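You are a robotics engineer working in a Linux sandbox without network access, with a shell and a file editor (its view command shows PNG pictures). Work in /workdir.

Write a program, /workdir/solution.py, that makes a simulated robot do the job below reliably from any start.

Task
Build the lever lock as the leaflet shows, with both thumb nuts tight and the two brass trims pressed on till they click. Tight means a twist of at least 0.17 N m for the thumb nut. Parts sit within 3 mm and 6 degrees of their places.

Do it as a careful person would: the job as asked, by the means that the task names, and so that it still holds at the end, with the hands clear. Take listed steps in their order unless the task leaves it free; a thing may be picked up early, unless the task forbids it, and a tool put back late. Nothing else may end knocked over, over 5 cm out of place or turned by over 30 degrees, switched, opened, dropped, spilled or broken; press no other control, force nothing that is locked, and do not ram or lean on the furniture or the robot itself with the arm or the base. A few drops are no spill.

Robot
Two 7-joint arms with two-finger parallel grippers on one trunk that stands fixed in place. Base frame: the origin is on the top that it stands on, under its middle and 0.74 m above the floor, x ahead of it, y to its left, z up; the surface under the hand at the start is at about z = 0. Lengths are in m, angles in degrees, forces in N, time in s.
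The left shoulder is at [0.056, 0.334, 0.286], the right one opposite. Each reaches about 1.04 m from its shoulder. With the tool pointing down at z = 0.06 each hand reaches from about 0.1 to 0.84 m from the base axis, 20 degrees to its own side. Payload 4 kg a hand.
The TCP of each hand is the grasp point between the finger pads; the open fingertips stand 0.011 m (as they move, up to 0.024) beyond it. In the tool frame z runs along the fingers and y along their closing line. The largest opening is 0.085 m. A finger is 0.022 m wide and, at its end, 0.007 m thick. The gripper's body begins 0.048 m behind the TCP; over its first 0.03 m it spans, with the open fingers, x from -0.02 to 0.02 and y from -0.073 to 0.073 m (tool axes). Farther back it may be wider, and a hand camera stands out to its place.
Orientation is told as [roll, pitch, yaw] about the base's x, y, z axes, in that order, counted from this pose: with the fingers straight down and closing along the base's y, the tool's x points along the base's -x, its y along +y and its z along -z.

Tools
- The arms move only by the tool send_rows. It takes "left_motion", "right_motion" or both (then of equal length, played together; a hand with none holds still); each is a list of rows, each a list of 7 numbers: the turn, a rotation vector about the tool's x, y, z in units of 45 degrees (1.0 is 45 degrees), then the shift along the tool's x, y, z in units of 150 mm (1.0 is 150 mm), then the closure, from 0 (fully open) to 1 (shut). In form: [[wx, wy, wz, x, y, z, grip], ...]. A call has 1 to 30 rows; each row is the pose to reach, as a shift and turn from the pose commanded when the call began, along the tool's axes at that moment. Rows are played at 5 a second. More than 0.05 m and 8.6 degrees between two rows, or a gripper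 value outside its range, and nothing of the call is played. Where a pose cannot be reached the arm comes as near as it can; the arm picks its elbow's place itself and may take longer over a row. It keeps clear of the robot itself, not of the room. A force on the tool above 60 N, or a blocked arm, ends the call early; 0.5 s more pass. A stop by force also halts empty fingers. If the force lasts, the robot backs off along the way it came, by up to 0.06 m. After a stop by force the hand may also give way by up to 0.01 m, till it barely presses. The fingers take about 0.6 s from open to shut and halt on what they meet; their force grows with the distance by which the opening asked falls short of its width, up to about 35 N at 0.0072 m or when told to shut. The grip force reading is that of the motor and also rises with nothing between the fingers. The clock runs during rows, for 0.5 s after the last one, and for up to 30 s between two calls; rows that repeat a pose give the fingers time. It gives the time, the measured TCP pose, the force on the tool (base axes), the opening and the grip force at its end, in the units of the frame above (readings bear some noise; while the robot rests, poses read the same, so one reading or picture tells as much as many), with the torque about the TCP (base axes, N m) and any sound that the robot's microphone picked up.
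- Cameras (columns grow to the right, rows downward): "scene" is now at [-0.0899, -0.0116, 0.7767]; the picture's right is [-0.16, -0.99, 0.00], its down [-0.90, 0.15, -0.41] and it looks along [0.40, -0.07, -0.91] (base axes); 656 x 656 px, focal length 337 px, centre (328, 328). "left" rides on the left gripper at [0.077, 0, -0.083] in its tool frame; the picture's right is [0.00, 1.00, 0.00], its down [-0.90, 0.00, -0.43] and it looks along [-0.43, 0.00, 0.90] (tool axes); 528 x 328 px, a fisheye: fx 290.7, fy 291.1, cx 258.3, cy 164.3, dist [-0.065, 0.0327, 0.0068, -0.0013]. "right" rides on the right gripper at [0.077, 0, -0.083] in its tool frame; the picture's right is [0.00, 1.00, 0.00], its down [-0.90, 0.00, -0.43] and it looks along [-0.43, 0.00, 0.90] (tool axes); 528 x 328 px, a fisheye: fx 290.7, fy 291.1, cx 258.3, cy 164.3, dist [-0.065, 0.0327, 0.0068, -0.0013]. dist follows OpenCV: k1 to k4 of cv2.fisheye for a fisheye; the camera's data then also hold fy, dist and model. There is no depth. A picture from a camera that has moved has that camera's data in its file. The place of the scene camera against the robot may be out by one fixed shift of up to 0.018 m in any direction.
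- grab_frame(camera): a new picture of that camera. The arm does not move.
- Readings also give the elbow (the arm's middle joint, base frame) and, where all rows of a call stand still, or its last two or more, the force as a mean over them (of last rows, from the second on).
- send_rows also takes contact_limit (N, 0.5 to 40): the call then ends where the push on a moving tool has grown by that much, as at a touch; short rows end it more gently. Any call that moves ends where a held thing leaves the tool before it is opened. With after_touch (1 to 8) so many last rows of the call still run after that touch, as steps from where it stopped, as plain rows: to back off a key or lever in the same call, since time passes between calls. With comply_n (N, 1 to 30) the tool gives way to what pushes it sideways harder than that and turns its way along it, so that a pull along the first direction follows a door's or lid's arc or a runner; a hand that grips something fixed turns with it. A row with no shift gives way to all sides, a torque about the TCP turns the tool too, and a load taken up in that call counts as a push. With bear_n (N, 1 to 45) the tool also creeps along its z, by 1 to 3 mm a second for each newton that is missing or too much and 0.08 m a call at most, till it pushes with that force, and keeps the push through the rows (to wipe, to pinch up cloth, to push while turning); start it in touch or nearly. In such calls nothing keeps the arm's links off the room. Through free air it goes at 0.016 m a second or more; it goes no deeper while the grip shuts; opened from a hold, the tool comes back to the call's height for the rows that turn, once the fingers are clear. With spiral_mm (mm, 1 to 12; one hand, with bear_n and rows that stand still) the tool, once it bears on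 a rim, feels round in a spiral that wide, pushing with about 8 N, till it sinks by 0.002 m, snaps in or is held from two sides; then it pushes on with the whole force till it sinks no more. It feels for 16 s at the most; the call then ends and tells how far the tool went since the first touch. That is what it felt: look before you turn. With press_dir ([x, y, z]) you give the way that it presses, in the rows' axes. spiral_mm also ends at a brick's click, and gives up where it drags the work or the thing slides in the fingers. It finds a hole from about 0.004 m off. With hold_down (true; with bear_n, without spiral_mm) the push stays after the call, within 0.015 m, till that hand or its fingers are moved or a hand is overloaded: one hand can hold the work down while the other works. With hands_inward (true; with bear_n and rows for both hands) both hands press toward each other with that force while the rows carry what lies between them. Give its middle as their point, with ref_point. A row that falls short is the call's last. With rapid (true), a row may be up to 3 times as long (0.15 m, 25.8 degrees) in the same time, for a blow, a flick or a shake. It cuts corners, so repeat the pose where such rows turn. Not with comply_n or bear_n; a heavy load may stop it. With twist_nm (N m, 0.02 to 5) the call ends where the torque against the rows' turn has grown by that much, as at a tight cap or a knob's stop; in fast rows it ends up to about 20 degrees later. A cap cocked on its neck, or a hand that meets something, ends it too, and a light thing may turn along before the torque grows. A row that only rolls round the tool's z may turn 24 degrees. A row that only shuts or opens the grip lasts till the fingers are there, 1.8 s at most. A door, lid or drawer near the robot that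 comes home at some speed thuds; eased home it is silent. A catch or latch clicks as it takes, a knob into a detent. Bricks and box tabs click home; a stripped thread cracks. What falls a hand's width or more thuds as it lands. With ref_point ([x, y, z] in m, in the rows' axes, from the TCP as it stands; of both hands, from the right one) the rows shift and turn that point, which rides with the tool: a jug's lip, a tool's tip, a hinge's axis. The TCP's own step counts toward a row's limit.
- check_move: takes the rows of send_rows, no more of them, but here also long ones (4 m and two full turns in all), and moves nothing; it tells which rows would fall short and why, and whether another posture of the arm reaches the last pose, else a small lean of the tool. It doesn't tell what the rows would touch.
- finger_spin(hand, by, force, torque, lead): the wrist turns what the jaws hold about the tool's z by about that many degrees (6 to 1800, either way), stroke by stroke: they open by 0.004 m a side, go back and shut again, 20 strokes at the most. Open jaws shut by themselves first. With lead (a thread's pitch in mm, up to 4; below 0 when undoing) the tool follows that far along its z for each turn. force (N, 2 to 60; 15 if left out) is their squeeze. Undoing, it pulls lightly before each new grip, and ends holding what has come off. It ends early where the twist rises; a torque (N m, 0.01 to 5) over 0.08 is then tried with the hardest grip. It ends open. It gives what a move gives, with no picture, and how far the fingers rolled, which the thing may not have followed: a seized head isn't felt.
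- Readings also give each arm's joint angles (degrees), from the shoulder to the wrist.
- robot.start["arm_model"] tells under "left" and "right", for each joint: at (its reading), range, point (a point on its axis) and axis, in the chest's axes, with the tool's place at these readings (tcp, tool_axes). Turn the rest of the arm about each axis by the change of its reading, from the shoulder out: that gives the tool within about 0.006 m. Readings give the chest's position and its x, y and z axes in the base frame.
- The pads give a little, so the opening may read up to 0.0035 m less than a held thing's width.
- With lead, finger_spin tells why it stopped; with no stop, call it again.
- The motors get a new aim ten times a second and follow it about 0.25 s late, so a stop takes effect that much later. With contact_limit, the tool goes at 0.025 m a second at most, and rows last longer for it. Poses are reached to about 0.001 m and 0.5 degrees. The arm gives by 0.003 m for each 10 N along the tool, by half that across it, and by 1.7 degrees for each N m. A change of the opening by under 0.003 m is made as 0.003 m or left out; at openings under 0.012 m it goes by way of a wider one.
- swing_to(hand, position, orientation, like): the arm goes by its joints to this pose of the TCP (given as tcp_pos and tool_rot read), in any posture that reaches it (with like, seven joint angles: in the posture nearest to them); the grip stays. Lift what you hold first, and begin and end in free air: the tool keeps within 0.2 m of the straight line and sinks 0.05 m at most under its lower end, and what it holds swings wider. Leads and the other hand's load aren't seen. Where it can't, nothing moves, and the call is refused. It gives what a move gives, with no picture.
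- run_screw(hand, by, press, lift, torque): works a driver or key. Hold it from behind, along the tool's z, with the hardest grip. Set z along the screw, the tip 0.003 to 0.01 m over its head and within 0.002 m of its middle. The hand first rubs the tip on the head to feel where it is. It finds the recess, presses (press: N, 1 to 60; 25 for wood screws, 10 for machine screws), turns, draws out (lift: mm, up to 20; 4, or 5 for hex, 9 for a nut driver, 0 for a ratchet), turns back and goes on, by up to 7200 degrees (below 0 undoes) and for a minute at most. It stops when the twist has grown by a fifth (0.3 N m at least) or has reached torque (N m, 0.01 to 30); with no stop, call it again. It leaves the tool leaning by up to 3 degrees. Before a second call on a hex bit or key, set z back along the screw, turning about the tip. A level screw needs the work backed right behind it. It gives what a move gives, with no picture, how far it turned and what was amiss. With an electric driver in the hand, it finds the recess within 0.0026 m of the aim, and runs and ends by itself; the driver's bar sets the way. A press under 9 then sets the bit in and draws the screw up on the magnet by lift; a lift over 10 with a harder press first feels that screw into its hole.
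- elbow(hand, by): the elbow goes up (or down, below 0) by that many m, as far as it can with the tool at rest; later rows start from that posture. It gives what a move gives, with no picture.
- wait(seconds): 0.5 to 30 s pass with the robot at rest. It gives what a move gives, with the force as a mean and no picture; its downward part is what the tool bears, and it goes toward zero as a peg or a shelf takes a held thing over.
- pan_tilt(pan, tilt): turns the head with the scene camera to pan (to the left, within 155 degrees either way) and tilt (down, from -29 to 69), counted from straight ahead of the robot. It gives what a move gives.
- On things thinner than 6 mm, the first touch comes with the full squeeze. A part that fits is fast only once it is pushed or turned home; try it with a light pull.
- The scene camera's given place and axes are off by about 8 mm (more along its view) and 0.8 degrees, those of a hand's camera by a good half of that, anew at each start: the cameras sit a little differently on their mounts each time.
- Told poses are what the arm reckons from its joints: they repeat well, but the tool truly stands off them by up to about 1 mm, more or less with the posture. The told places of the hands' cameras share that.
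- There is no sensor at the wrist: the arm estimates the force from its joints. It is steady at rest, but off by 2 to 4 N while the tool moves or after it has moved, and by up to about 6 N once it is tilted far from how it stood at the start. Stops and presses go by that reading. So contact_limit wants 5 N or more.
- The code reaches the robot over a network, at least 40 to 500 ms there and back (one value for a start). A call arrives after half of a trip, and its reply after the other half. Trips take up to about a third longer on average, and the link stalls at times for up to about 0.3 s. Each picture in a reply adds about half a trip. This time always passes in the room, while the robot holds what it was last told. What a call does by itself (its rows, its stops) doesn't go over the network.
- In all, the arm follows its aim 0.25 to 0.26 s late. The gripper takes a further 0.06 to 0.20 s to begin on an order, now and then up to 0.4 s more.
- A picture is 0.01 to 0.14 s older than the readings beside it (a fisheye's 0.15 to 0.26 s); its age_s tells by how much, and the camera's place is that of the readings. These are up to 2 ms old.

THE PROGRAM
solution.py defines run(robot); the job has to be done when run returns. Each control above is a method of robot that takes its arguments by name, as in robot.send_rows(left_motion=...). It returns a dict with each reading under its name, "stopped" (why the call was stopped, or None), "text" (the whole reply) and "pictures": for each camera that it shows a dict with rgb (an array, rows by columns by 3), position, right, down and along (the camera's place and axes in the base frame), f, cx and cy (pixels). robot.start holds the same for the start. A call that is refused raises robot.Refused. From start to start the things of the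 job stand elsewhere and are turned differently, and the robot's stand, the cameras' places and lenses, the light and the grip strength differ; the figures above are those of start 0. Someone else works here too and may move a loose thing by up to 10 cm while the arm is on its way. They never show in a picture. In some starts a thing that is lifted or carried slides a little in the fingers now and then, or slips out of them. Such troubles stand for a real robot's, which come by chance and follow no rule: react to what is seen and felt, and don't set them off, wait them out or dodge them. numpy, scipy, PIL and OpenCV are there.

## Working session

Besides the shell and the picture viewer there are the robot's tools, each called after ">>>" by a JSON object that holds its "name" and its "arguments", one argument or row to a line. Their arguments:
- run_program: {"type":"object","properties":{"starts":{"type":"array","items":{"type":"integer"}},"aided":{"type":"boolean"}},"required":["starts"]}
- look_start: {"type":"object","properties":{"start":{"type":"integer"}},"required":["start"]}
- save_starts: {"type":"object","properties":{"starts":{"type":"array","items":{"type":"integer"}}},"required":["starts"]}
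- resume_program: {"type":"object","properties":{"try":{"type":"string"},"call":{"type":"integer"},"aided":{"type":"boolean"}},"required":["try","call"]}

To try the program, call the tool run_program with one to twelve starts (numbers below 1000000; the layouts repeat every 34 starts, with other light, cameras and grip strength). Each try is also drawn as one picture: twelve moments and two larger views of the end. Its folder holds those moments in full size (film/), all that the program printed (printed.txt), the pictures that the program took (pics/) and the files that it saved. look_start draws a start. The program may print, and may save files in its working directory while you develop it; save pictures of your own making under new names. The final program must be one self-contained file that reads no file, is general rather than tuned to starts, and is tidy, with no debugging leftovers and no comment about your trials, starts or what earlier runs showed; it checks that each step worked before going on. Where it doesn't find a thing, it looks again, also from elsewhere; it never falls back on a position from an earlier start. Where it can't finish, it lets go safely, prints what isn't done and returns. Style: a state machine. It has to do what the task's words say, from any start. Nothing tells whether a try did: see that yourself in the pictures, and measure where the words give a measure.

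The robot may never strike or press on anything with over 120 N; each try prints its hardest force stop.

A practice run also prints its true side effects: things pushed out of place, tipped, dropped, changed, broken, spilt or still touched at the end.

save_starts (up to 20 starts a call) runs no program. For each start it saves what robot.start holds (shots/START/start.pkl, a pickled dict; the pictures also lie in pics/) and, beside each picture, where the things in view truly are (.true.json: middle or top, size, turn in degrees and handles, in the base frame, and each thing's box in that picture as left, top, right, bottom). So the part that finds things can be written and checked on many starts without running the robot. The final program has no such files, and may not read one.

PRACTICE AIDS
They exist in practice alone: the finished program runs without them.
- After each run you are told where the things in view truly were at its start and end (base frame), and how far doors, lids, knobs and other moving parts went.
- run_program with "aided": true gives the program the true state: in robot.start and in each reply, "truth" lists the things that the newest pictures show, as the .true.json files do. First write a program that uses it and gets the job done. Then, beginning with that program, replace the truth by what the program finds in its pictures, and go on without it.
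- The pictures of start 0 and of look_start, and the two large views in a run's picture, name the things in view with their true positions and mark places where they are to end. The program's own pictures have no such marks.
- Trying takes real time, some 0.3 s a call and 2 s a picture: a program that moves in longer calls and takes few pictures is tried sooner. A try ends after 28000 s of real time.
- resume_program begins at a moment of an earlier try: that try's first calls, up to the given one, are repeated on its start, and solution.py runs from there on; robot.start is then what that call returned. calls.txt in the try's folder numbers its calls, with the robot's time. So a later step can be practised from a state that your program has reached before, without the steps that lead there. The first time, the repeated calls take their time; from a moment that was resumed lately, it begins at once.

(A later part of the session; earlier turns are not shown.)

```bash
cd /workdir && cat src/10_geometry.py src/20_shapes.py
```

```text
import collections
import contextlib
import functools
import heapq
import itertools
import time

import cv2
import numpy as np
from scipy.ndimage import percentile_filter
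from scipy.optimize import least_squares
from scipy.spatial import ConvexHull, Delaunay
from scipy.spatial.distance import cdist
from scipy.spatial.transform import Rotation

# ----------------------------------------------------------------------------------------------
# Poses (4 x 4 matrices; lengths in mm, angles in degrees)
# ----------------------------------------------------------------------------------------------

UP = np.array([0.0, 0.0, 1.0])
NO_LOAD = np.zeros((0, 4))


def shift(x=0.0, y=0.0, z=0.0):
    pose = np.eye(4)
    pose[:3, 3] = x, y, z
    return pose


def turn(x=0.0, y=0.0, z=0.0):
    """The pose that turns by this rotation vector."""
    pose = np.eye(4)
    pose[:3, :3] = cv2.Rodrigues(np.radians(np.array([x, y, z], float)))[0]
    return pose


def planar(x, y, z=0.0, yaw=0.0):
    return shift(x, y, z) @ turn(z=yaw)


def nudge(step):
    """The pose of six numbers: a shift, then a rotation vector."""
    return shift(*step[:3]) @ turn(*step[3:])


def inverse(pose):
    back = np.eye(4)
    back[:3, :3] = pose[:3, :3].T
    back[:3, 3] = -pose[:3, :3].T @ pose[:3, 3]
    return back


def apply(pose, points):
    return np.asarray(points, float) @ pose[:3, :3].T + pose[:3, 3]


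def rotation_vector(pose):
    return Rotation.from_matrix(pose[:3, :3]).as_rotvec(degrees=True)


def yaw_of(pose):
    return float(np.degrees(np.arctan2(pose[1, 0] - pose[0, 1], pose[0, 0] + pose[1, 1])))


def tilt_of(pose):
    return float(np.degrees(np.arccos(np.clip(pose[2, 2], -1, 1))))


def level(pose, z=0.0):
    return planar(*pose[:2, 3], z, yaw_of(pose))


def about(pose, yaw):
    """The motion that turns round the upright line through the pose."""
    return planar(*pose[:3, 3], yaw) @ shift(*-pose[:3, 3])


def apart(first, second):
    """The distance and the angle between two poses."""
    change = inverse(first) @ second
    return np.array([length(change[:3, 3]), length(rotation_vector(change))])


def grid(xs, ys, z):
    return np.array(list(itertools.product(xs, ys, [z])), float)


def spaced(points, gap):
    """Those of the points that are more than `gap` from all that come before them."""
    kept = np.zeros((0, 3))
    for point in points:
        if np.all(length(kept - point) > gap):
            kept = np.r_[kept, [point]]
    return kept


def wrap(angle, period=360.0):
    return (angle + period / 2) % period - period / 2


def length(vectors):
    return np.linalg.norm(vectors, axis=-1)


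def unit(vectors):
    return vectors / (length(vectors)[..., None] + 1e-12)


# ----------------------------------------------------------------------------------------------
# Solids: their edges for fitting to pictures, their volume for hiding and for collisions
# ----------------------------------------------------------------------------------------------

def arc(x, y, radius, start=0.0, end=360.0, radius_y=None):
    whole = end - start == 360
    count = max(3, int(abs(end - start) / 10) + (0 if whole else 1))
    angles = np.radians(np.linspace(start, end, count, endpoint=not whole))
    return np.c_[x + radius * np.cos(angles), y + (radius_y or radius) * np.sin(angles)]


def rectangle(x0, x1, y0, y1):
    return np.array([[x0, y0], [x1, y0], [x1, y1], [x0, y1]], float)


def rounded(x0, x1, y0, y1, radius):
    return np.r_[arc(x1 - radius, y1 - radius, radius, 0, 90), arc(x0 + radius, y1 - radius, radius, 90, 180),
                 arc(x0 + radius, y0 + radius, radius, 180, 270), arc(x1 - radius, y0 + radius, radius, 270, 360)]


def prism(outline, z0, z1, hole=False):
    """A solid is a stack of anticlockwise outlines, and whether it is cut away."""
    outline = np.asarray(outline, float)
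    return [np.c_[outline, np.full(len(outline), z)] for z in (z0, z1)], hole


def block(x0, x1, y0, y1, z0, z1, hole=False):
    return prism(rectangle(x0, x1, y0, y1), z0, z1, hole)


def lathe(x, y, profile, hole=False):
    return [np.c_[arc(x, y, radius), np.full(36, z)] for radius, z in profile], hole


def disc(x, y, radius, z0, z1, hole=False):
    return lathe(x, y, [(radius, z0), (radius, z1)], hole)


def rod(radius, y0, y1):
    """A round bar along y."""
    angles = np.radians(np.arange(-75, 76, 30))
    return [np.c_[rectangle(-x, x, y0, y1), np.full(4, z)] for x, z in radius * np.c_[np.cos(angles), np.sin(angles)]], False


class Shape:
    CELL = 0.5

    def __init__(self, *solids, spacing=1.2, pose=np.eye(4), opaque=None):
        """The solids are drawn in axes of their own, which `pose` puts into the shape's.

        Of a see-through shape, only `opaque` hides anything."""
        self.solids, self.drawn, self.opaque = solids, inverse(pose), opaque
        parts = [self._edges(rings, hole, spacing) for rings, hole in solids]
        points, tangents, faces = (np.concatenate(a) for a in zip(*parts))
        self.low, self.high = points.min(0), points.max(0)
        self.points, self.tangents, self.faces = apply(pose, points), tangents @ pose[:3, :3].T, faces @ pose[:3, :3].T
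        self.crease = np.sum(faces[:, 0] * faces[:, 1], 1) < 0.8
        self._grid = None

    @staticmethod
    def _edges(rings, hole, spacing):
        """Points along all edges, with the edge's direction and its two faces' normals."""
        rings = np.array(rings)
        ahead = np.roll(rings, -1, 1)
        sides = unit(np.cross(ahead[1:] - rings[:-1], rings[1:] - ahead[:-1]))
        sides *= -1 if hole else 1
        caps = np.broadcast_to(UP, (1, *rings.shape[1:]))
        bands = np.concatenate([-caps, sides, caps])
        start = np.concatenate([rings, rings[:-1]]).reshape(-1, 3)
        end = np.concatenate([ahead, rings[1:]]).reshape(-1, 3)
        faces = np.stack([np.concatenate([bands[:-1], sides]).reshape(-1, 3),
                          np.concatenate([bands[1:], np.roll(sides, 1, 1)]).reshape(-1, 3)], 1)
        counts = np.maximum(1, np.round(length(end - start) / spacing + 0.013)).astype(int)
        edge = np.repeat(np.arange(len(counts)), counts)
        share = (np.arange(len(edge)) - (np.cumsum(counts) - counts)[edge] + 0.5) / counts[edge]
        return start[edge] + (end - start)[edge] * share[:, None], unit(end - start)[edge], faces[edge]

    @property
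    def grid(self):
        """Occupied cells, indexed z, y, x, with a free border."""
        if self._grid is None:
            size = np.ceil((self.high - self.low) / self.CELL).astype(int) + 5
            grid = np.zeros(size[::-1], np.uint8)
            for rings, hole in self.solids:
                heights = [ring[0, 2] for ring in rings]
                for layer in range(size[2]):
                    z = self.low[2] + (layer - 2) * self.CELL
                    if heights[0] <= z <= heights[-1]:
                        at = np.interp(z, heights, np.arange(len(rings)))
                        k = min(int(at), len(rings) - 2)
                        ring = rings[k] + (rings[k + 1] - rings[k]) * (at - k)
                        cells = ((ring[:, :2] - self.low[:2]) / self.CELL + 2) * 16
                        cv2.fillPoly(grid[layer], [np.round(cells).astype(np.int32)], int(not hole), shift=4)
            cross = cv2.getStructuringElement(cv2.MORPH_CROSS, (3, 3))
            self._grid = np.array([cv2.erode(layer, cross) for layer in grid], bool)
        return self._grid

    @property
    def centre(self):
        """The centre of mass."""
        return apply(inverse(self.drawn), self.low + (np.argwhere(self.grid).mean(0)[::-1] - 2) * self.CELL)

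    def _contains(self, points):
        grid = self.grid
        cells = ((points - self.low) / self.CELL + 2.5).astype(int)
        cells = np.clip(cells, 0, np.array(grid.shape[::-1]) - 1)
        return grid[cells[..., 2], cells[..., 1], cells[..., 0]]

    def hides(self, points, eye):
        """Which points (own axes) this shape hides from the eye."""
        if self.opaque:
            return self.opaque.hides(points, eye)
        points, eye = apply(self.drawn, points), apply(self.drawn, eye)
        way = unit(eye - points)
        with np.errstate(divide="ignore", invalid="ignore"):
            a, b = (self.low - points) / way, (self.high - points) / way
        near = np.maximum(np.nanmax(np.minimum(a, b), 1), 0.9)
        far = np.minimum(np.nanmin(np.maximum(a, b), 1), length(eye - points))
        hidden = np.zeros(len(points), bool)
        hit = np.flatnonzero(near < far)
        if len(hit):
            steps = near[hit, None] + (far - near)[hit, None] * np.linspace(0, 1, 32) ** 1.5
            hidden[hit] = self._contains(points[hit, None] + way[hit, None] * steps[..., None]).any(1)
        return hidden

    def visible(self, eye):
        """Indices of the edge points that show from the eye, and which of them are outlines."""
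        facing = np.einsum("nkj,nj->nk", self.faces, eye - self.points) > 0
        outline = facing[:, 0] != facing[:, 1]
        index = np.flatnonzero(outline | (self.crease & facing[:, 0]))
        index = index[~self.hides(self.points[index], eye)]
        return index, outline[index]


class Assembly:
    """Shapes, each in a pose of its own, that are fitted to a picture as one."""

    def __init__(self, members):
        self.members = members
        self.points = np.concatenate([apply(pose, shape.points) for shape, pose in members])
        self.tangents = np.concatenate([shape.tangents @ pose[:3, :3].T for shape, pose in members])

    def hides(self, points, eye):
        return hidden_by(self.members, points, eye)

    def visible(self, eye):
        found, first = [], 0
        for rank, (shape, pose) in enumerate(self.members):
            index, outline = shape.visible(apply(inverse(pose), eye))
            shown = ~hidden_by(self.members[:rank] + self.members[rank + 1:], self.points[first + index], eye)
            found.append((first + index[shown], outline[shown]))
            first += len(shape.points)
        return tuple(np.concatenate(column) for column in zip(*found))


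class Relief:
    """The heights of the things within `half` of a spot, each widened by a margin."""

    CELLS = 600

    def __init__(self, centre, things, half=150):
        self.corner, self.cell = centre[:2] - half, 2 * half / self.CELLS
        outlines = []
        for shape, pose in things:
            pose = pose @ inverse(shape.drawn)
            for rings, hole in shape.solids:
                rings = apply(pose, rings)
                for band in () if hole else zip(rings, rings[1:]):
                    cells = np.round((np.array(band)[..., :2] - self.corner) / self.cell * 16).astype(np.int32)
                    flat = cells if abs(pose[2, 2]) > 0.99 else [cv2.convexHull(cells.reshape(-1, 2))]
                    outlines += [(np.array(band)[..., 2].max(), outline) for outline in flat]
        self.maps = {0: np.zeros((self.CELLS, self.CELLS), np.float32)}
        for height, outline in sorted(outlines, key=lambda item: item[0]):
            cv2.fillPoly(self.maps[0], [outline], float(height), shift=4)

    def headroom(self, points, margin=0):
        """How far the points could sink before one of them meets something."""
        if margin not in self.maps:
            side = 2 * round(margin / self.cell) + 1
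            self.maps[margin] = cv2.dilate(self.maps[0], cv2.getStructuringElement(cv2.MORPH_ELLIPSE, (side, side)))
        cells = np.clip(((points[..., :2] - self.corner) / self.cell + 0.5).astype(int), 0, self.CELLS - 1)
        return (points[..., 2] - self.maps[margin][cells[..., 1], cells[..., 0]]).min(-1)


def hidden_by(things, points, eye):
    hidden = np.zeros(len(points), bool)
    for shape, pose in things:
        back = inverse(pose)
        hidden[~hidden] = shape.hides(apply(back, points[~hidden]), apply(back, eye))
    return hidden


# ----------------------------------------------------------------------------------------------
# The gripper, in the tool's axes
# ----------------------------------------------------------------------------------------------

WIDE = 85.2
DOWN = turn(y=180)
CAMERA_MOUNT = shift(77, 0, -83) @ turn(y=-25.5) @ turn(z=90)


def tip_depth(opening):
    """How far the fingertips stand beyond the TCP; they swing on links 57.5 mm long."""
    return np.sqrt(57.5 ** 2 - (opening / 2 - 5.7) ** 2) - 33.3


def finger_poses(tool, opening):
    return [tool @ turn(z=side) @ shift(0, opening / 2, tip_depth(opening)) for side in (0, 180)]


# One finger, from the middle of its pad's end, a little larger than life: what it may hide.
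FINGER = Shape(block(-12, 12, -0.8, 8.5, -39, 1), block(-9, 9, 8, 14.5, -42, -4),
               block(-21, 21, -8, 35, -62, -37), spacing=5)


# The same finger and the rest of the hand as they are: what they may touch.
FINGER_BODY = Shape(block(-11, 11, 0, 3.7, -38, 0), block(-11, 11, 3.7, 7.5, -38, 0),
                    block(-7.5, 7.5, 7.5, 13.5, -40, -6), block(-19.5, 19.5, -4, 33, -60, -40), spacing=3)
HAND_BODY = Shape(block(-20, 20, -45, 45, -60, -49), block(-20, 20, -8, 8, -60, -49), disc(0, 0, 38, -133, -70),
                  block(30, 99, -14, 14, -115, -83), block(-56, -30, -17, 17, -121, -83),
                  block(30, 84, -46, 46, -175, -132), spacing=8)


@functools.cache
def hand_points(*openings):
    """Points on the hand, with its fingers at each of these openings."""
    fingers = [apply(pose, FINGER_BODY.points) for opening in openings for pose in finger_poses(np.eye(4), opening)]
    return np.concatenate([HAND_BODY.points, *fingers])


@functools.cache
def hand_corners(opening):
    """The forward corners of the blocks of hand and fingers."""
    finger, body = (np.concatenate([rings[1] for rings, _ in shape.solids if len(rings[1]) == 4])
                    for shape in (FINGER_BODY, HAND_BODY))
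    return np.concatenate([body, *(apply(pose, finger) for pose in finger_poses(np.eye(4), opening))])


def open_pads():
    """The rubber and metal layers of both pads with the gripper wide open."""
    half = np.array([(9.45, -28.15), (11, -26.6), (11, 7.6), (7.8, 10.8)])
    outline = np.r_[half, half[::-1] * (-1, 1)]
    layers = [(42.8, 44.45), (44.45, 49.4), (-44.45, -42.8), (-49.4, -44.45)]
    return Shape(*(prism(outline, *layer) for layer in layers), spacing=0.8, pose=turn(x=90))


PADS = open_pads()
PAD_ROOTS = Shape(block(-13, 8, -55, 55, -36, -26), spacing=5)


# ----------------------------------------------------------------------------------------------
# The lock's case. Its axes: x along the long side, y from the keyhole's wall toward the latch.
# ----------------------------------------------------------------------------------------------

FLOOR, RIM, STUD_TOP, PLATE = 22.5, 46.8, 60.3, 3.9
PIVOT, SPINDLE, KEYHOLE = (-8, -8), (28, -8), (-22, -34)
STUDS = (-56, -40), (60, 12)


def pin(x, y, radius, top):
    return lathe(x, y, [(radius, FLOOR), (radius, top - 1.5), (radius - 1, top)])


def ring(x, y, inner, outer, z0, z1):
    return disc(x, y, outer, z0, z1), disc(x, y, inner, z0, z1, hole=True)


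def keyhole(radius, slot, reach):
    start = np.degrees(np.arcsin(slot / radius))
    return np.r_[arc(0, 0, radius, start - 90, 270 - start), [(-slot, -reach), (slot, -reach)]]


CASE = Shape(
    prism(rounded(-86, 86, -74, 74, 3), 0.6, 17.8),
    block(-80, 80, -60, 60, 17.8, FLOOR),
    prism([(-80, -60), (80, -60), (80, -38.1), (76.15, -38.1), (76.15, -56.15), (-76.15, -56.15),
           (-76.15, -22.9), (-80, -22.9)], FLOOR, RIM),
    prism([(80, -26), (80, 60), (-80, 60), (-80, 46), (-76.15, 46), (-76.15, 56.15), (76.15, 56.15),
           (76.15, -26)], FLOOR, RIM),
    block(-80, -76.15, 7, 24.1, FLOOR, RIM),
    *ring(*SPINDLE, 11.4, 14.5, FLOOR, 25.5), *ring(*KEYHOLE, 9.35, 12.3, FLOOR, 25.1),
    block(-23.45, -20.55, -43.3, -39.05, FLOOR, 25.1),
    pin(*PIVOT, 3.45, 47), pin(14.35, 6.8, 2, 34), pin(26.05, 12, 2, 34),
    *(pin(x, y, 3.05, STUD_TOP) for x, y in STUDS),
    block(-35.8, -26.2, 39.8, 45, FLOOR, 30.5), block(-35.8, -26.2, 25.2, 30.3, FLOOR, 30.5),
    block(15.2, 21.3, 39.9, 45.8, FLOOR, 30.6), block(30.7, 33.4, 29.2, 40.8, FLOOR, 25.7),
    block(66.8, 76.15, 27.2, 42.8, FLOOR, 35.4),
    *(block(x - 2.2, x + 2.2, y - 1.3, y + 1.3, FLOOR, 28) for x in (37.5, 62.6) for y in (26.7, 43.5)),
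    *(disc(x, y, 3.35, 17.8, 19.3) for x in (-76.45, 76.45) for y in (-67.2, 67.2)),
    disc(30, -44.1, 3.35, FLOOR, 23.7), disc(-66.2, 15.9, 3.35, FLOOR, 23.7),
    spacing=1.5)
CASE_OUTLINE = Shape(block(-86, 86, -74, 74, 0, 17.8), block(-80, 80, -60, 60, 17.8, RIM),
                     block(-76, 76, -56, 56, FLOOR, RIM, hole=True), spacing=5)
```

```bash
cd /workdir && cat src/25_parts.py
```

```text
# ----------------------------------------------------------------------------------------------
# The kit's parts, each in axes of its own with z up as it sits in the lock
# ----------------------------------------------------------------------------------------------

UPRIGHT, OVER = [np.eye(4)], [turn(x=180)]
ON_SIDE, ON_END = [turn(x=90), turn(x=-90)], [turn(y=90), turn(y=-90)]

# A point that the pads must cover, how far past it they may reach, their closing direction (None for along z)
# and the part's width there.
Grip = collections.namedtuple("Grip", "point depth yaw width cost", defaults=[0.0])


class Kind:
    """A kind of part.

    `twins` are the turns that leave the part looking the same. `rests` are its attitudes on the bench, the usual
    one first; after a fall it may lie on any of its `sides`, and may then be taken by the `rescue` grips too.
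    `drop` is how far over its seat it is let go, where the fingers cannot follow it down; if it meets something
    more than `slack` above that, it has not gone in."""

    def __init__(self, name, colour, shape, grips=(), rescue=(), turns=1, flip=None,
                 rests=UPRIGHT, sides=OVER + ON_SIDE + ON_END, drop=0.0, slack=1.5):
        self.name, self.colour, self.shape, self.grips, self.rescue = name, colour, shape, grips, rescue
        self.turns, self.drop, self.slack = turns, drop, slack
        self.middle = (shape.points.min(0) + shape.points.max(0)) / 2
        self.radius = float(length(shape.points - self.middle).max())
        self.twins = [turn(z=360 / turns * k) for k in range(turns)]
        if flip:
            self.twins += [self.turned(*flip) @ twin for twin in self.twins]
        self.rests, self.sides = [self.resting(attitude) for attitude in rests], []
        for side in (*rests, *sides):
            if all((old @ twin)[2, :3] @ side[2, :3] < 0.9 for old in self.sides for twin in self.twins):
                self.sides.append(side)

    def turned(self, x=0.0, y=0.0, z=0.0):
        """The turn by this rotation vector round the part's middle."""
        return shift(*self.middle) @ turn(x, y, z) @ shift(*-self.middle)

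    def resting(self, attitude):
        """The pose in this attitude with the middle over the origin and the lowest point at z = 0."""
        x, y, _ = apply(attitude, self.middle)
        return shift(-x, -y, -apply(attitude, self.shape.points)[:, 2].min()) @ attitude

    def tilt(self, pose):
        """How far the part in this pose leans from upright."""
        return min(tilt_of(pose @ twin) for twin in self.twins)


def lever(name, notch, gate):
    outline = np.r_[[(-50.9, 12.9), (-50.9, -12.9), (-25, -12.9), (-19, notch), (-9, notch), (-3.5, -12.9), (0, -12.9)],
                    arc(0, 0, 12, -70, 70), [(0, 12.9)]]
    window = [(-40, -4.3), (-32, -4.3), (-32, gate - 2), (-25, gate - 2), (-25, -4.3), (-17, -4.3),
              (-17, 4.3), (-25, 4.3), (-25, gate + 2), (-32, gate + 2), (-32, 4.3), (-40, 4.3)]
    shape = Shape(prism(outline, 0, LEVER), disc(0, 0, 3.95, 0, LEVER, hole=True), prism(window, 0, LEVER, hole=True))
    edges = (-48, 90, 26, 1), (-36, 90, 26, 0.5), (-26, 90, 26, 0.3), (-1, 90, 26, 1), (-19.5, 0, 63, 2)
    rescue = [*(Grip((x, 0, z), 7, *edge) for x, *edge in edges for z in (0, LEVER)),
              *(Grip((x, y, 2), 8, None, LEVER, 1) for x, y in ((-46, 0), (7, 0), (-30, 8), (-30, -8), (-8, 8), (-8, -6)))]
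    return Kind(f"{name} lever", name, shape, [Grip((-36, 0, LEVER), 7, 90, 26)], rescue,
                sides=OVER + ON_SIDE, drop=2.5, slack=1.2)


LEVER = 4.0
ROUND = 24
LEVERS = [lever("red", -11.2, 1.4), lever("blue", -8.1, -2.05), lever("yellow", -10.1, 0.4),
          lever("green", -11.8, 2.25), lever("purple", -8.8, -0.75)]
SPRING = Kind(
    "spring", "coil", Shape(disc(0, 0, 6.4, -16, 16), pose=shift(z=6.4) @ turn(y=90)),
    [Grip((x, 0, 6.4), 5.6, 90, 12.8, abs(x) / 8) for x in (0, 2, -2, 10, -10)] + [Grip((0, 0, 6.4), 5.4, 0, 32, 3)],
    turns=2, sides=ON_END, drop=3, slack=2.5)
LATCH = Kind(
    "latch bolt", "brass",
    Shape(prism([(-63.4, 9.9), (-51.1, -9.9), (-30.4, -9.9), (-30.4, 9.9)], 0, 17.9),
          block(-30.4, 53.9, -3.9, 3.9, 0, 15.8), block(53.9, 61.9, -17.7, 9.8, 0, 15.8)),
    [Grip((x, 0, 15.8), 13.8, 90, 8, abs(x + 4) / 20) for x in (-6, 8, 22)] + [Grip((-40, 0, 17.9), 15, 90, 19.8, 4)],
    [Grip((x, 0, 8), 7, yaw, width, abs(x + 4) / 20) for x in (-16, -4, 12, 28, 40) for yaw, width in ((90, 8), (None, 15.8))],
    sides=OVER + ON_SIDE)
SNIB = Kind(
    "snib", "orange",
    Shape(block(-16.8, -2.7, -8.9, 8.9, 0, 20), block(-2.7, 2.7, -5, 5, 0, 20), block(2.7, 11.1, -10.8, 10.8, 0, 20)),
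    [Grip((-2.85, 0, 20), 16, 0, 28), Grip((6, 0, 20), 16, 90, 21.6, 3)],
    [Grip((-2.85, 0, 10), 7, 0, 28), Grip((6, 0, 10), 7, 90, 21.6), Grip((-11, 0, 10), 5, 90, 17.8, 1),
     Grip((-2.85, 0, 10), 7, None, 20)], flip=(180, 0, 0))
FOLLOWER = Kind(
    "follower", "black",
    Shape(disc(0, 0, 10.9, 0, 22), block(-4.5, 4.5, -4.5, 4.5, 0, 22, hole=True),
          prism(apply(turn(z=114), np.c_[rectangle(10.3, 31, -3.45, 3.45), np.zeros(4)])[:, :2], 6.4, 16.2)),
    [Grip((0, 0, 22), 16, yaw, 21.8, abs(yaw - 24) / 40) for yaw in (24, 4, 44, -16, 64)],
    [*(Grip((0, 0, 11), 7, yaw, 21.8) for yaw in (24, -16, 64)), Grip((0, 0, 11), 7, None, 22, 1),
     *(Grip((0, 0, z), 4, yaw, 21.8, 1) for z in (1.5, 20.5) for yaw in (92, 114, 136))])
DEAD_BOLT = Kind(
    "dead bolt", "steel",
    Shape(block(-87, -54, -13.9, 13.9, 0, 17.6), block(-54, 12.2, -12, 12, 0, 3.8), disc(0, 0, 3.85, 0, 3.8, hole=True),
          block(-37.9, -33.2, -2.8, 2.8, 3.8, 24.8)),
    [Grip((x, 0, 17.6), 14.6, 90, 28, cost) for x, cost in ((-56, 0), (-70, 1), (-85, 2))]
    + [Grip((-35.5, 0, 24.8), 12, yaw, 5, 4) for yaw in (0, 90)],
    [Grip((x, 0, 9), 7, yaw, width) for x in (-62, -78) for yaw, width in ((90, 28), (None, 17.6))], sides=OVER + ON_SIDE)
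SLEEVE = Kind(
    "sleeve", "white", Shape(*ring(0, 0, 3.5, 7.15, 0, 24.7)),
    [Grip((0, 0, 24.7), 16.7, 90, 14.3), Grip((0, 0, 16), 5, 90, 14.3, 1.5)], [Grip((0, 0, 12.3), 5, None, 24.7, 2)],
    turns=ROUND, flip=(180, 0, 0), rests=UPRIGHT + ON_END[:1], drop=10, slack=4)
BARREL = Kind(
    "key barrel", "brass",
    Shape(prism(np.r_[arc(0, 0, 8.9, -75.4, 255.4), arc(0, 0, 4, 235.8, -55.8)], 0, 22)),
    [Grip((0, 0, 22), 16, yaw, 17.8, abs(yaw) / 40) for yaw in (0, 20, -20, 40, -40)],
    [*(Grip((0, 0, 14), 6, yaw, 17.8) for yaw in range(0, 180, 20)), Grip((0, 0, 11), 6, None, 22, 2)], flip=(0, 180, 0))
HANDLE = block(-36, 5.2, 5.2, 19, PLATE, 16.5)
COVER = Kind(
    "clear plate", None,
    Shape(block(-79.4, 79.4, -59.4, 59.4, 0, PLATE), block(-76.4, 76.4, -56.4, 56.4, PLATE - 0.01, PLATE, hole=True),
          HANDLE, *ring(*SPINDLE, 17.4, 19.7, PLATE, 4.5),
          prism(arc(-22, -38.1, 14.5, radius_y=19.55), PLATE, 4.5),
          prism(arc(-22, -38.1, 12.55, radius_y=17.6), PLATE, 4.5, hole=True),
          disc(*SPINDLE, 6.85, PLATE - 0.01, PLATE, hole=True),
          *(disc(x, y, 3.46, PLATE - 0.01, PLATE, hole=True) for x, y in STUDS), spacing=2, opaque=Shape(HANDLE)),
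    [Grip((-6, 12.1, 16.5), 11.5, 90, 13.8), Grip((-15.4, 12.1, 16.5), 11.5, 0, 41.2, 2)], sides=())
NUT = Kind(
    "thumb nut", "brass", Shape(disc(0, 0, 7, 0, 3), disc(0, 0, 11.6, 3, 13), disc(0, 0, 3.2, 0, 13, hole=True)),
    [Grip((0, 0, 13), 10.5, 90, 23.4)], [Grip((0, 0, 8), 6, 90, 23.4), Grip((0, 0, 6.5), 6, None, 13, 1)],
    turns=ROUND, slack=9)
ROUND_TRIM = Kind(
    "round trim", "brass", Shape(*ring(0, 0, 6.8, 16.4, 0, 7.7)),
    [Grip((0, 0, 7.7), 6.7, 90, 33)], [Grip((0, 0, 3.8), 5, 90, 33), Grip((10, 0, 3.8), 6, None, 7.7, 1)],
    turns=ROUND, sides=ON_SIDE, slack=3)
OVAL_TRIM = Kind(
    "oval trim", "brass",
    Shape(prism(arc(0, -4.05, 12, radius_y=17), 0, 7.7), prism(keyhole(4.45, 2.8, 13.9), 0, 7.7, hole=True)),
    [Grip((0, -4.05, 7.7), 6.7, 0, 24), Grip((0, -4.05, 7.7), 6.7, 90, 34, 3)],
    [Grip((0, -4.05, 3.8), 5, yaw, width, 1) for yaw, width in ((0, 24), (90, 34), (None, 7.7))], sides=ON_END, slack=3)
KEY = Kind(
    "key", None,
    Shape(prism(arc(0, 59.1, 15.8, radius_y=12.7), -2.4, 2.4), prism(arc(0, 61.7, 8, radius_y=5.7), -2.4, 2.4, hole=True),
          rod(3.4, 0, 46.6), prism([(-3.4, 4.6), (-3.4, 18.6), (-12.3, 18.6), (-12.3, 14.5), (-10.3, 14), (-10.3, 12),
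                                    (-13.3, 11.5), (-13.3, 9), (-11.5, 8.5), (-11.5, 4.6)], -1.6, 1.6),
          pose=turn(z=90) @ turn(x=90)),
    [Grip((0, 0, 54), 6, 0, 4.8), *(Grip((x, 0, 59.1), 5, 90, 31.6, 3 + abs(x) / 2) for x in (0, 2.4, -2.4))],
    [Grip((x, 0, z), 5.6, 90, 6.8, (34 - z) / 10) for x in (3.4, -3.4) for z in (31, 34)]
    + [Grip((x, 0, 11), 3.8, 90, 16.7, 2) for x in (1.6, -1.6)],
    rests=ON_END, sides=(), slack=4)
KNOB_SPINDLE = Shape(block(-3.5, 3.5, -3.5, 3.5, 0, 34.6), spacing=0.6)
KNOB_HEAD = Shape(lathe(0, 0, [(10, 34.6), (10, 37.5), (6.3, 39), (6.3, 46.8), (13.5, 49.8), (17.2, 53.8), (18.1, 58.8),
                               (17, 63.8), (14, 66.8), (9, 68)]))
KNOB = Kind(
    "knob", "white", Shape(*KNOB_SPINDLE.solids, *KNOB_HEAD.solids),
    [Grip((0, 0, 58.8), 8.8, yaw, 36, abs(yaw - 45) / 60) for yaw in range(0, 90, 15)] + [Grip((0, 0, 22), 5, 90, 7, 2)],
    turns=4, rests=[np.eye(4), turn(y=76), turn(y=180)], sides=(), slack=4)

TRIMS = [OVAL_TRIM, ROUND_TRIM]
PITCH = 1.0
TIGHT = 0.2

BOARD = 8.0
LEVER_BOARD = Kind(
    "lever board", None,
    Shape(block(-137, 137, -50, 50, 0, BOARD),
          *(block(x - 28, x + 28, y - 8, y + 8, BOARD, 16) for x, y in ((-94, -28), (0, -28), (94, -28), (-94, 28), (0, 28))),
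          *(disc(x, y, 1.8, BOARD, 14) for x in (82, 106) for y in (20, 36)), spacing=4))
KEY_BOARD = Kind(
    "key board", None,
    Shape(block(-30, 91, -83, 28, 0, BOARD), block(-14, 14, -17.5, 14.5, BOARD, 33),
          block(47, 75, -14, 14, BOARD, 33), block(57, 65, -4, 4, BOARD, 33, hole=True),
          disc(0, -61, 2.8, BOARD, 18), disc(61, -61, 2.8, BOARD, 18), spacing=2.5))
BOARDS = [LEVER_BOARD, KEY_BOARD]
KEY_STAND = shift(0, 1, BOARD)


# ----------------------------------------------------------------------------------------------
# The leaflet: the parts in their order, with their places in the case's axes
# ----------------------------------------------------------------------------------------------

LID = RIM + PLATE
STEPS = [
    (SPRING, planar(50.1, 35, FLOOR)),
    (LATCH, planar(-32, 35, FLOOR)),
    (SNIB, planar(78, -32, FLOOR)),
    (FOLLOWER, planar(*SPINDLE, FLOOR)),
    (DEAD_BOLT, planar(*PIVOT, FLOOR)),
    *((kind, planar(*PIVOT, FLOOR + 3.8 + LEVER * layer)) for layer, kind in enumerate(LEVERS)),
    *((SLEEVE, planar(*stud, FLOOR)) for stud in STUDS),
    (BARREL, planar(*KEYHOLE, FLOOR)),
    (COVER, planar(0, 0, RIM)),
    *((NUT, planar(*stud, LID)) for stud in STUDS),
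    (OVAL_TRIM, planar(*KEYHOLE, LID)),
    (ROUND_TRIM, planar(*SPINDLE, LID)),
    (KEY, planar(*KEYHOLE, FLOOR)),
    (KNOB, planar(*SPINDLE, FLOOR + 3)),
]
```

```bash
cd /workdir && cat src/30_pictures.py
```

```text
# ----------------------------------------------------------------------------------------------
# Pictures, and fitting shapes to their edges
# ----------------------------------------------------------------------------------------------

GAMMA = 2.2

# For each colour: the hue's middle and half-width, where saturation and brightness fade in and out,
# and the contrast with its surroundings that a thing of this colour shows.
COLOURS = {
    "brass": (57, 23, (0.04, 0.09, 2, 3), (25, 50, 300, 301), 0.22),
    "orange": (11, 11, (0.25, 0.38, 2, 3), (70, 110, 300, 301), 0.3),
    "red": (1, 12, (0.5, 0.65, 2, 3), (50, 80, 300, 301), 0.1),
    "blue": (212, 14, (0.55, 0.72, 2, 3), (70, 100, 300, 301), 0.1),
    "yellow": (47, 11, (0.45, 0.65, 2, 3), (70, 110, 300, 301), 0.1),
    "green": (145, 22, (0.4, 0.6, 2, 3), (45, 70, 300, 301), 0.1),
    "purple": (280, 25, (0.3, 0.5, 2, 3), (45, 70, 300, 301), 0.1),
    "white": (0, 360, (-1, 0, 0.2, 0.33), (70, 110, 300, 301), 0.25),
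    "steel": (0, 360, (-1, 0, 0.2, 0.36), (40, 70, 300, 301), 0.25),
    "black": (0, 360, (-1, 0, 2, 3), (-1, 0, 70, 110), 0.3),
    "coil": (0, 360, (-1, 0, 0.25, 0.42), (40, 70, 300, 301), 0.18),
}


class Picture:
    """One frame with its camera; `pose` is the camera's place as far as it is known."""

    def __init__(self, data, camera, tool=None, opening=WIDE):
        self.camera, self.tool, self.opening = camera, tool, opening
        self.fingers = [] if tool is None else [(FINGER, pose) for pose in finger_poses(tool, opening)]
        self.rgb = np.asarray(data["rgb"])
        self.image = self.rgb.astype(np.float32)
        self.focal = np.array([data["f"], data.get("fy", data["f"])], float)
        self.centre = np.array([data["cx"], data["cy"]], float)
        self.fisheye = np.array(data["dist"], float) if data.get("model") == "fisheye" else None
        axes = np.array([data["right"], data["down"], data["along"]], float).T
        self.told = shift(*np.array(data["position"], float) * 1000)
        self.told[:3, :3] = Rotation.from_matrix(axes).as_matrix()
        self.pose = self.told.copy()
        self.balls, self.tints = NO_LOAD, {}

    @property
    def eye(self):
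        return self.pose[:3, 3]

    @property
    def grain(self):
        """How many mm of the bench under the camera a pixel spans."""
        return self.eye[2] / self.focal[0]

    def _bend(self, angle):
        k, square = self.fisheye, angle * angle
        return 1 + square * (k[0] + square * (k[1] + square * (k[2] + square * k[3])))

    def pixels(self, local):
        """Pixels of points given in the camera's axes."""
        if self.fisheye is None:
            return local[..., :2] / np.maximum(local[..., 2:], 1e-3) * self.focal + self.centre
        off = length(local[..., :2]) + 1e-9
        angle = np.minimum(np.arctan2(off, local[..., 2]), 1.5)
        return local[..., :2] * (angle * self._bend(angle) / off)[..., None] * self.focal + self.centre

    def project(self, points):
        return self.pixels(apply(inverse(self.pose), points))

    def inside(self, pixels, border=2):
        size = np.array(self.rgb.shape[1::-1])
        return np.all((pixels >= border) & (pixels <= size - 1 - border), -1)

    def sample(self, pixels):
        flat = pixels.reshape(-1, pixels.shape[-2], 2).astype(np.float32)
        colours = cv2.remap(self.image, flat, None, cv2.INTER_LINEAR, borderMode=cv2.BORDER_REPLICATE)
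        return colours.reshape(*pixels.shape[:-1], 3)

    def visible(self, shape, pose, others=()):
        """Indices of the shape's edge points in plain sight, and which of them are outlines."""
        index, outline = shape.visible(apply(inverse(pose), self.eye))
        shown = self.shows(apply(pose, shape.points[index]), others)
        return index[shown], outline[shown]

    def shows(self, points, others=()):
        """Which points are in the picture and hidden neither by the fingers nor by the other shapes."""
        shown = self.inside(self.project(points), 3)
        shown[shown] = ~hidden_by((*self.fingers, *others), points[shown], self.eye)
        return shown

    def normals(self, points, tangents):
        pixels = self.project(points)
        along = unit(self.project(points + 0.1 * tangents) - pixels)
        return pixels, np.c_[along[:, 1], -along[:, 0]]

    def edges_near(self, pixels, normals, reach):
        """For each pixel, the signed distance to the likeliest edge across it, and its strength."""
        half = int(2 * (2 * reach + 1.5))
        steps = np.arange(-half, half + 1) / 2
        line = pixels[:, None] + normals[:, None] * steps[:, None]
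        side = np.c_[-normals[:, 1], normals[:, 0]][:, None]
        colours = (self.sample(line) + self.sample(line + side) + self.sample(line - side)) / 3
        light = 255 * (colours / 255) ** GAMMA
        slope = light[:, 2:] - light[:, :-2] + 0.5 * np.pad(light[:, 4:] - light[:, :-4], ((0, 0), (1, 1), (0, 0)))
        strength = length(slope) / 2
        before, here, after = strength[:, :-2], strength[:, 1:-1], strength[:, 2:]
        level = colours[:, 2:-2].max(2) + 10
        plain = here * np.sqrt(128 / (level + 20)) / (GAMMA * (level / 255) ** (GAMMA - 1))
        steps = steps[2:-2]
        worth = np.where((here >= before) & (here > after), plain, 0) * np.exp(-0.5 * (steps / reach) ** 2)
        pick = np.arange(len(pixels)), worth.argmax(1)
        a, b, c = before[pick], here[pick], after[pick]
        offset = steps[pick[1]] + 0.25 * (a - c) / np.minimum(a - 2 * b + c, -1e-6)
        return offset, np.where(worth[pick] > 0, plain[pick], 0)

    def edge_field(self):
        """Each pixel's edge direction as a doubled angle, of length 0 (flat) to 1 (a clear edge)."""
        smooth = cv2.GaussianBlur(self.image, (0, 0), 0.6)
        gx, gy = (cv2.Sobel(smooth, cv2.CV_32F, *order, scale=0.125) for order in ((1, 0), (0, 1)))
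        xx, yy, xy = (gx * gx).sum(2), (gy * gy).sum(2), (gx * gy).sum(2)
        faint = 0.3 * (smooth.max(2) + 30)
        return np.dstack([xx - yy, 2 * xy]) / (xx + yy + faint)[..., None]

    def tint(self, colour):
        """For each pixel, from 0 to 1, how well it fits a small thing of this colour."""
        if colour and colour not in self.tints:
            image = self._wires[0] if colour == "coil" else self._smooth
            hue, saturation, value = cv2.split(cv2.cvtColor(image, cv2.COLOR_RGB2HSV))
            middle, width, vivid, bright, stands_out = COLOURS[colour]
            wood = hue[(hue > 15) & (hue < 38) & (saturation > 0.25)]
            if colour == "brass":
                middle += (np.median(wood) if len(wood) > 0.03 * hue.size else 25) - 29
            tint = np.clip(0.5 + (width - np.abs(wrap(hue - middle))) / 5, 0, 1)
            tint *= np.interp(saturation, vivid, (0, 1, 1, 0)) * np.interp(value, bright, (0, 1, 1, 0))
            contrast = np.interp((self._darkness if colour == "black" else self._contrast) / stands_out, (0.5, 1), (0, 1))
            if colour == "coil":
                contrast = np.maximum(self._wires[1], np.interp(self.grain, (0.7, 1), (0, 0.7)) * contrast)
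            self.tints[colour] = (tint * contrast).astype(np.float32)
        return self.tints.get(colour)

    def _smooth(self):
        return cv2.GaussianBlur(self.image, (0, 0), 0.7)

    def _contrast(self):
        """How much each pixel differs from the most similar ground near it."""
        ground = np.log(cv2.medianBlur(self.rgb, 2 * min(int(38 / self.grain), 70) + 1) + np.float32(15))
        own, reach = np.log(self._smooth + 15), int(14 / self.grain)
        return np.min([length(own - np.roll(ground, step, (0, 1))) for step in itertools.product((-reach, reach), repeat=2)], 0)

    def _darkness(self):
        """How much darker each pixel is than the darker ground near it."""
        light = self._smooth.mean(2) + 15
        ground = percentile_filter(light[::8, ::8], 25, min(int(11 / self.grain), 20))
        return np.log(cv2.resize(ground, light.shape[::-1]) / light)

    def _wires(self):
        """The colour of fine bright lines, and from 0 to 1 how clearly they alternate with dark ones."""
        reach = int(2.2 / self.grain + 0.9)
        kernel = cv2.getStructuringElement(cv2.MORPH_ELLIPSE, (2 * reach + 1, 2 * reach + 1))
        bright, dark = (cv2.morphologyEx(self.image, way, kernel) for way in (cv2.MORPH_CLOSE, cv2.MORPH_OPEN))
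        above, below = (cv2.GaussianBlur(a.mean(2), (0, 0), 0.6 * reach) for a in (bright - self.image, self.image - dark))
        return bright, np.interp(np.minimum(above, below) / (self.image.mean(2) + 60), (0.018, 0.035), (0, 1))

    def levelled(self, grain):
        """The picture as a coarser camera at the same place would take it looking straight down."""
        half = 160
        level = Picture({"rgb": np.zeros((2 * half, 2 * half, 3), np.uint8), "f": self.eye[2] / grain, "cx": half, "cy": half,
                         "right": (1, 0, 0), "down": (0, -1, 0), "along": -UP, "position": self.eye / 1000}, self.camera)
        pixels = self.project(level.on_plane(np.dstack(np.mgrid[:2 * half, :2 * half][::-1]).astype(float), 0))
        level.image = self.sample(pixels)
        level.edge_field *= self.inside(pixels, 4)[..., None]
        return level

    def silhouette(self, shape, pose, corner=(0, 0), size=None):
        """A mask of the shape, in the whole picture or in a window of it."""
        mask = np.zeros(self.rgb.shape[:2] if size is None else size[::-1], np.uint8)
        for rings, hole in shape.solids:
            rings = np.round((self.project(apply(pose @ inverse(shape.drawn), rings)) - corner) * 16).astype(np.int32)
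            if hole:
                cv2.fillPoly(mask, [rings[-1]], 0, shift=4)
                continue
            ahead = np.roll(rings, -1, 1)
            for polygon in (*rings, *np.stack([rings[:-1], ahead[:-1], ahead[1:], rings[1:]], 2).reshape(-1, 4, 2)):
                cv2.fillPoly(mask, [polygon], 1, shift=4)
        return mask

    def on_plane(self, pixels, z):
        """Where the rays through these pixels meet the level plane at height z."""
        rays = np.concatenate([(pixels - self.centre) / self.focal, np.ones_like(pixels[..., :1])], -1)
        if self.fisheye is not None:
            angle = bent = length(rays[..., :2]) + 1e-9
            for _ in range(6):
                angle = bent / self._bend(angle)
            rays[..., 2] = bent / np.tan(angle)
        rays = rays @ self.pose[:3, :3].T
        return self.eye + rays * (z - self.eye[2]) / np.minimum(rays[..., 2:], -1e-3)


def edge_equations(picture, shape, pose, frame, index, reach):
    """Normal equations for the small motion, in `frame`, that lays the shape's edges on the picture's."""
    points = apply(pose, shape.points[index])
    pixels, normals = picture.normals(points, shape.tangents[index] @ pose[:3, :3].T)
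    offset, strength = picture.edges_near(pixels, normals, reach)
    weight = np.clip(strength / 15, 0, 1) ** 2 / (1 + (offset / (0.4 * reach)) ** 2) ** 2
    pull = np.sum((picture.project(points + 0.01 * frame[:3, :3].T[:, None]) - pixels) * normals, 2).T / 0.01
    slopes = np.c_[pull, np.radians(np.cross(apply(inverse(frame), points), pull))]
    weight *= min(1.0, 150 / len(index)) / (0.5 * reach) ** 2
    return slopes.T @ (slopes * weight[:, None]), slopes.T @ (weight * offset)


def fit(pictures, shape, pose, spread, frame=None, others=(), reaches=(3, 2, 1.4, 1, 1)):
    """Fits the pose to the pictures' edges; it may stray by about `spread` along and round the axes of `frame`."""
    frame = shift(*pose[:3, 3]) if frame is None else frame
    prior = np.diag(1 / np.maximum(spread, 1e-3) ** 2)
    held, total = inverse(frame) @ pose, np.zeros(6)
    for count, reach in enumerate(reaches):
        if count % 3 == 0:
            shown = [picture.visible(shape, pose, others)[0] for picture in pictures]
        matrix, pull = prior.copy(), -prior @ total
        for picture, index in zip(pictures, shown):
            if len(index) > 5:
                more, harder = edge_equations(picture, shape, pose, frame @ shift(*total[:3]), index, reach)
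                matrix, pull = matrix + more, pull + harder
        total += np.linalg.solve(matrix, pull)
        pose = frame @ nudge(total) @ held
    return pose


def agreement(picture, shape, pose, others=()):
    """The share of the shape's visible edges that the picture bears out; 0 if too few are in sight."""
    index, outline = picture.visible(shape, pose, others)
    if len(index) < 12:
        return 0.0
    pixels, normals = picture.normals(apply(pose, shape.points[index]), shape.tangents[index] @ pose[:3, :3].T)
    offset, strength = picture.edges_near(pixels, normals, 1.0)
    good = np.clip(strength / 12, 0, 1) * np.exp(-0.5 * (offset / 0.7) ** 2)
    return float(np.average(good, weights=np.where(outline, 1.0, 0.4)))


def doubled(normals):
    return np.c_[normals[:, 0] ** 2 - normals[:, 1] ** 2, 2 * normals[:, 0] * normals[:, 1]]


def match(picture, shape, poses, radius, tint=None):
    """Slides the shape in each pose over the picture, by up to `radius` mm; gives scores and poses, best first.

    `tint` tells for each pixel, from 0 to 1, how well it fits the shape's colour."""
    layers = picture.edge_field if tint is None else np.dstack([picture.edge_field, tint])
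    found = []
    for pose in poses:
        eye = apply(inverse(pose), picture.eye)
        index, outline = shape.visible(eye)
        pixels, normals = picture.normals(apply(pose, shape.points[index]), shape.tangents[index] @ pose[:3, :3].T)
        middle = apply(pose, shape.points.mean(0))
        scale = picture.focal[0] / length(middle - picture.eye)
        slide, rim = int(radius * scale) + 1, max(2, int(2.5 * scale))
        corner = np.floor(pixels.min(0)).astype(int) - rim - 1
        size = np.ceil(pixels.max(0)).astype(int) - corner + rim + 2
        if size.max() > 2 * layers.shape[1]:
            continue
        weights = np.where(outline, 1.0, 0.4)
        template = np.zeros((size[1], size[0], layers.shape[2]), np.float32)
        cells = np.round(pixels - corner).astype(int)
        np.add.at(template[..., :2], (cells[:, 1], cells[:, 0]), doubled(normals) * (weights / weights.sum())[:, None])
        if tint is not None:
            body = picture.silhouette(shape, pose, corner, size)
            around = cv2.dilate(body, np.ones((2 * rim + 1, 2 * rim + 1), np.uint8)) - body
            template[..., 2] = 0.7 * body / body.sum() - 0.5 * around / around.sum()
        origin = np.float32([[1, 0, slide - corner[0]], [0, 1, slide - corner[1]]])
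        window = cv2.warpAffine(layers, origin, tuple(map(int, size + 2 * slide)), flags=cv2.INTER_NEAREST)
        _, score, _, best = cv2.minMaxLoc(cv2.matchTemplate(window, template, cv2.TM_CCORR))
        moved = picture.on_plane(picture.project(middle) + best - slide, middle[2])
        found.append((score, shift(*(moved - middle)) @ pose))
    return sorted(found, key=lambda item: -item[0])


def slides(picture, shape, pose, frame):
    """The likeliest poses of a held thing that may have slid along the pads and turned between them."""
    index, outline = picture.visible(shape, pose)
    if len(index) < 12:
        return []
    index, outline = (column[::len(index) // 200 + 1] for column in (index, outline))
    steps = np.arange(-12, 13) * 0.75
    shifts = np.array(list(itertools.product(steps, [0], steps)))
    found = []
    for angle in range(-24, 25, 3):
        turned = frame @ turn(y=angle) @ inverse(frame) @ pose
        points = apply(turned, shape.points[index])
        _, normals = picture.normals(points, shape.tangents[index] @ turned[:3, :3].T)
        pixels = picture.project(points + (shifts @ frame[:3, :3].T)[:, None]).astype(np.float32)
        field = cv2.remap(picture.edge_field, pixels, None, cv2.INTER_LINEAR)
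        scores = np.average(np.sum(field * doubled(normals), 2), 1, np.where(outline, 1.0, 0.4))
        found.append((scores.max(), shift(*frame[:3, :3] @ shifts[scores.argmax()]) @ turned))
    return [pose for _, pose in sorted(found, key=lambda item: -item[0])[:3]]


def measure_mount(frames, guess=None):
    """The hand camera's place in the tool's axes, from frames that show the wide open pads; and the fit's worth."""
    pictures = [Picture(frame, "hand") for frame in frames]
    camera = DOWN @ CAMERA_MOUNT
    for picture in pictures:
        picture.pose = camera
    if guess is None:
        grid = itertools.product((-6, -2, 2, 6), (-6, -2, 2, 6), range(-15, 16, 2))
        starts = [tool for _, tool in match(pictures[0], PADS, [shift(*camera[:3, :3] @ p) @ DOWN for p in grid], 3)[:5]]
    else:
        starts = [camera @ inverse(guess)]
    fits = []
    for tool in starts:
        roots = [(PAD_ROOTS, tool)]
        tool = fit(pictures, PADS, tool, [5, 5, 5, 1, 1, 1], others=roots, reaches=(3, 2, 2, 1.4, 1, 1, 1, 1, 1))
        fits.append((np.mean([agreement(picture, PADS, tool, roots) for picture in pictures]), tool))
    worth, tool = max(fits, key=lambda item: item[0])
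    return inverse(tool) @ camera, worth
```

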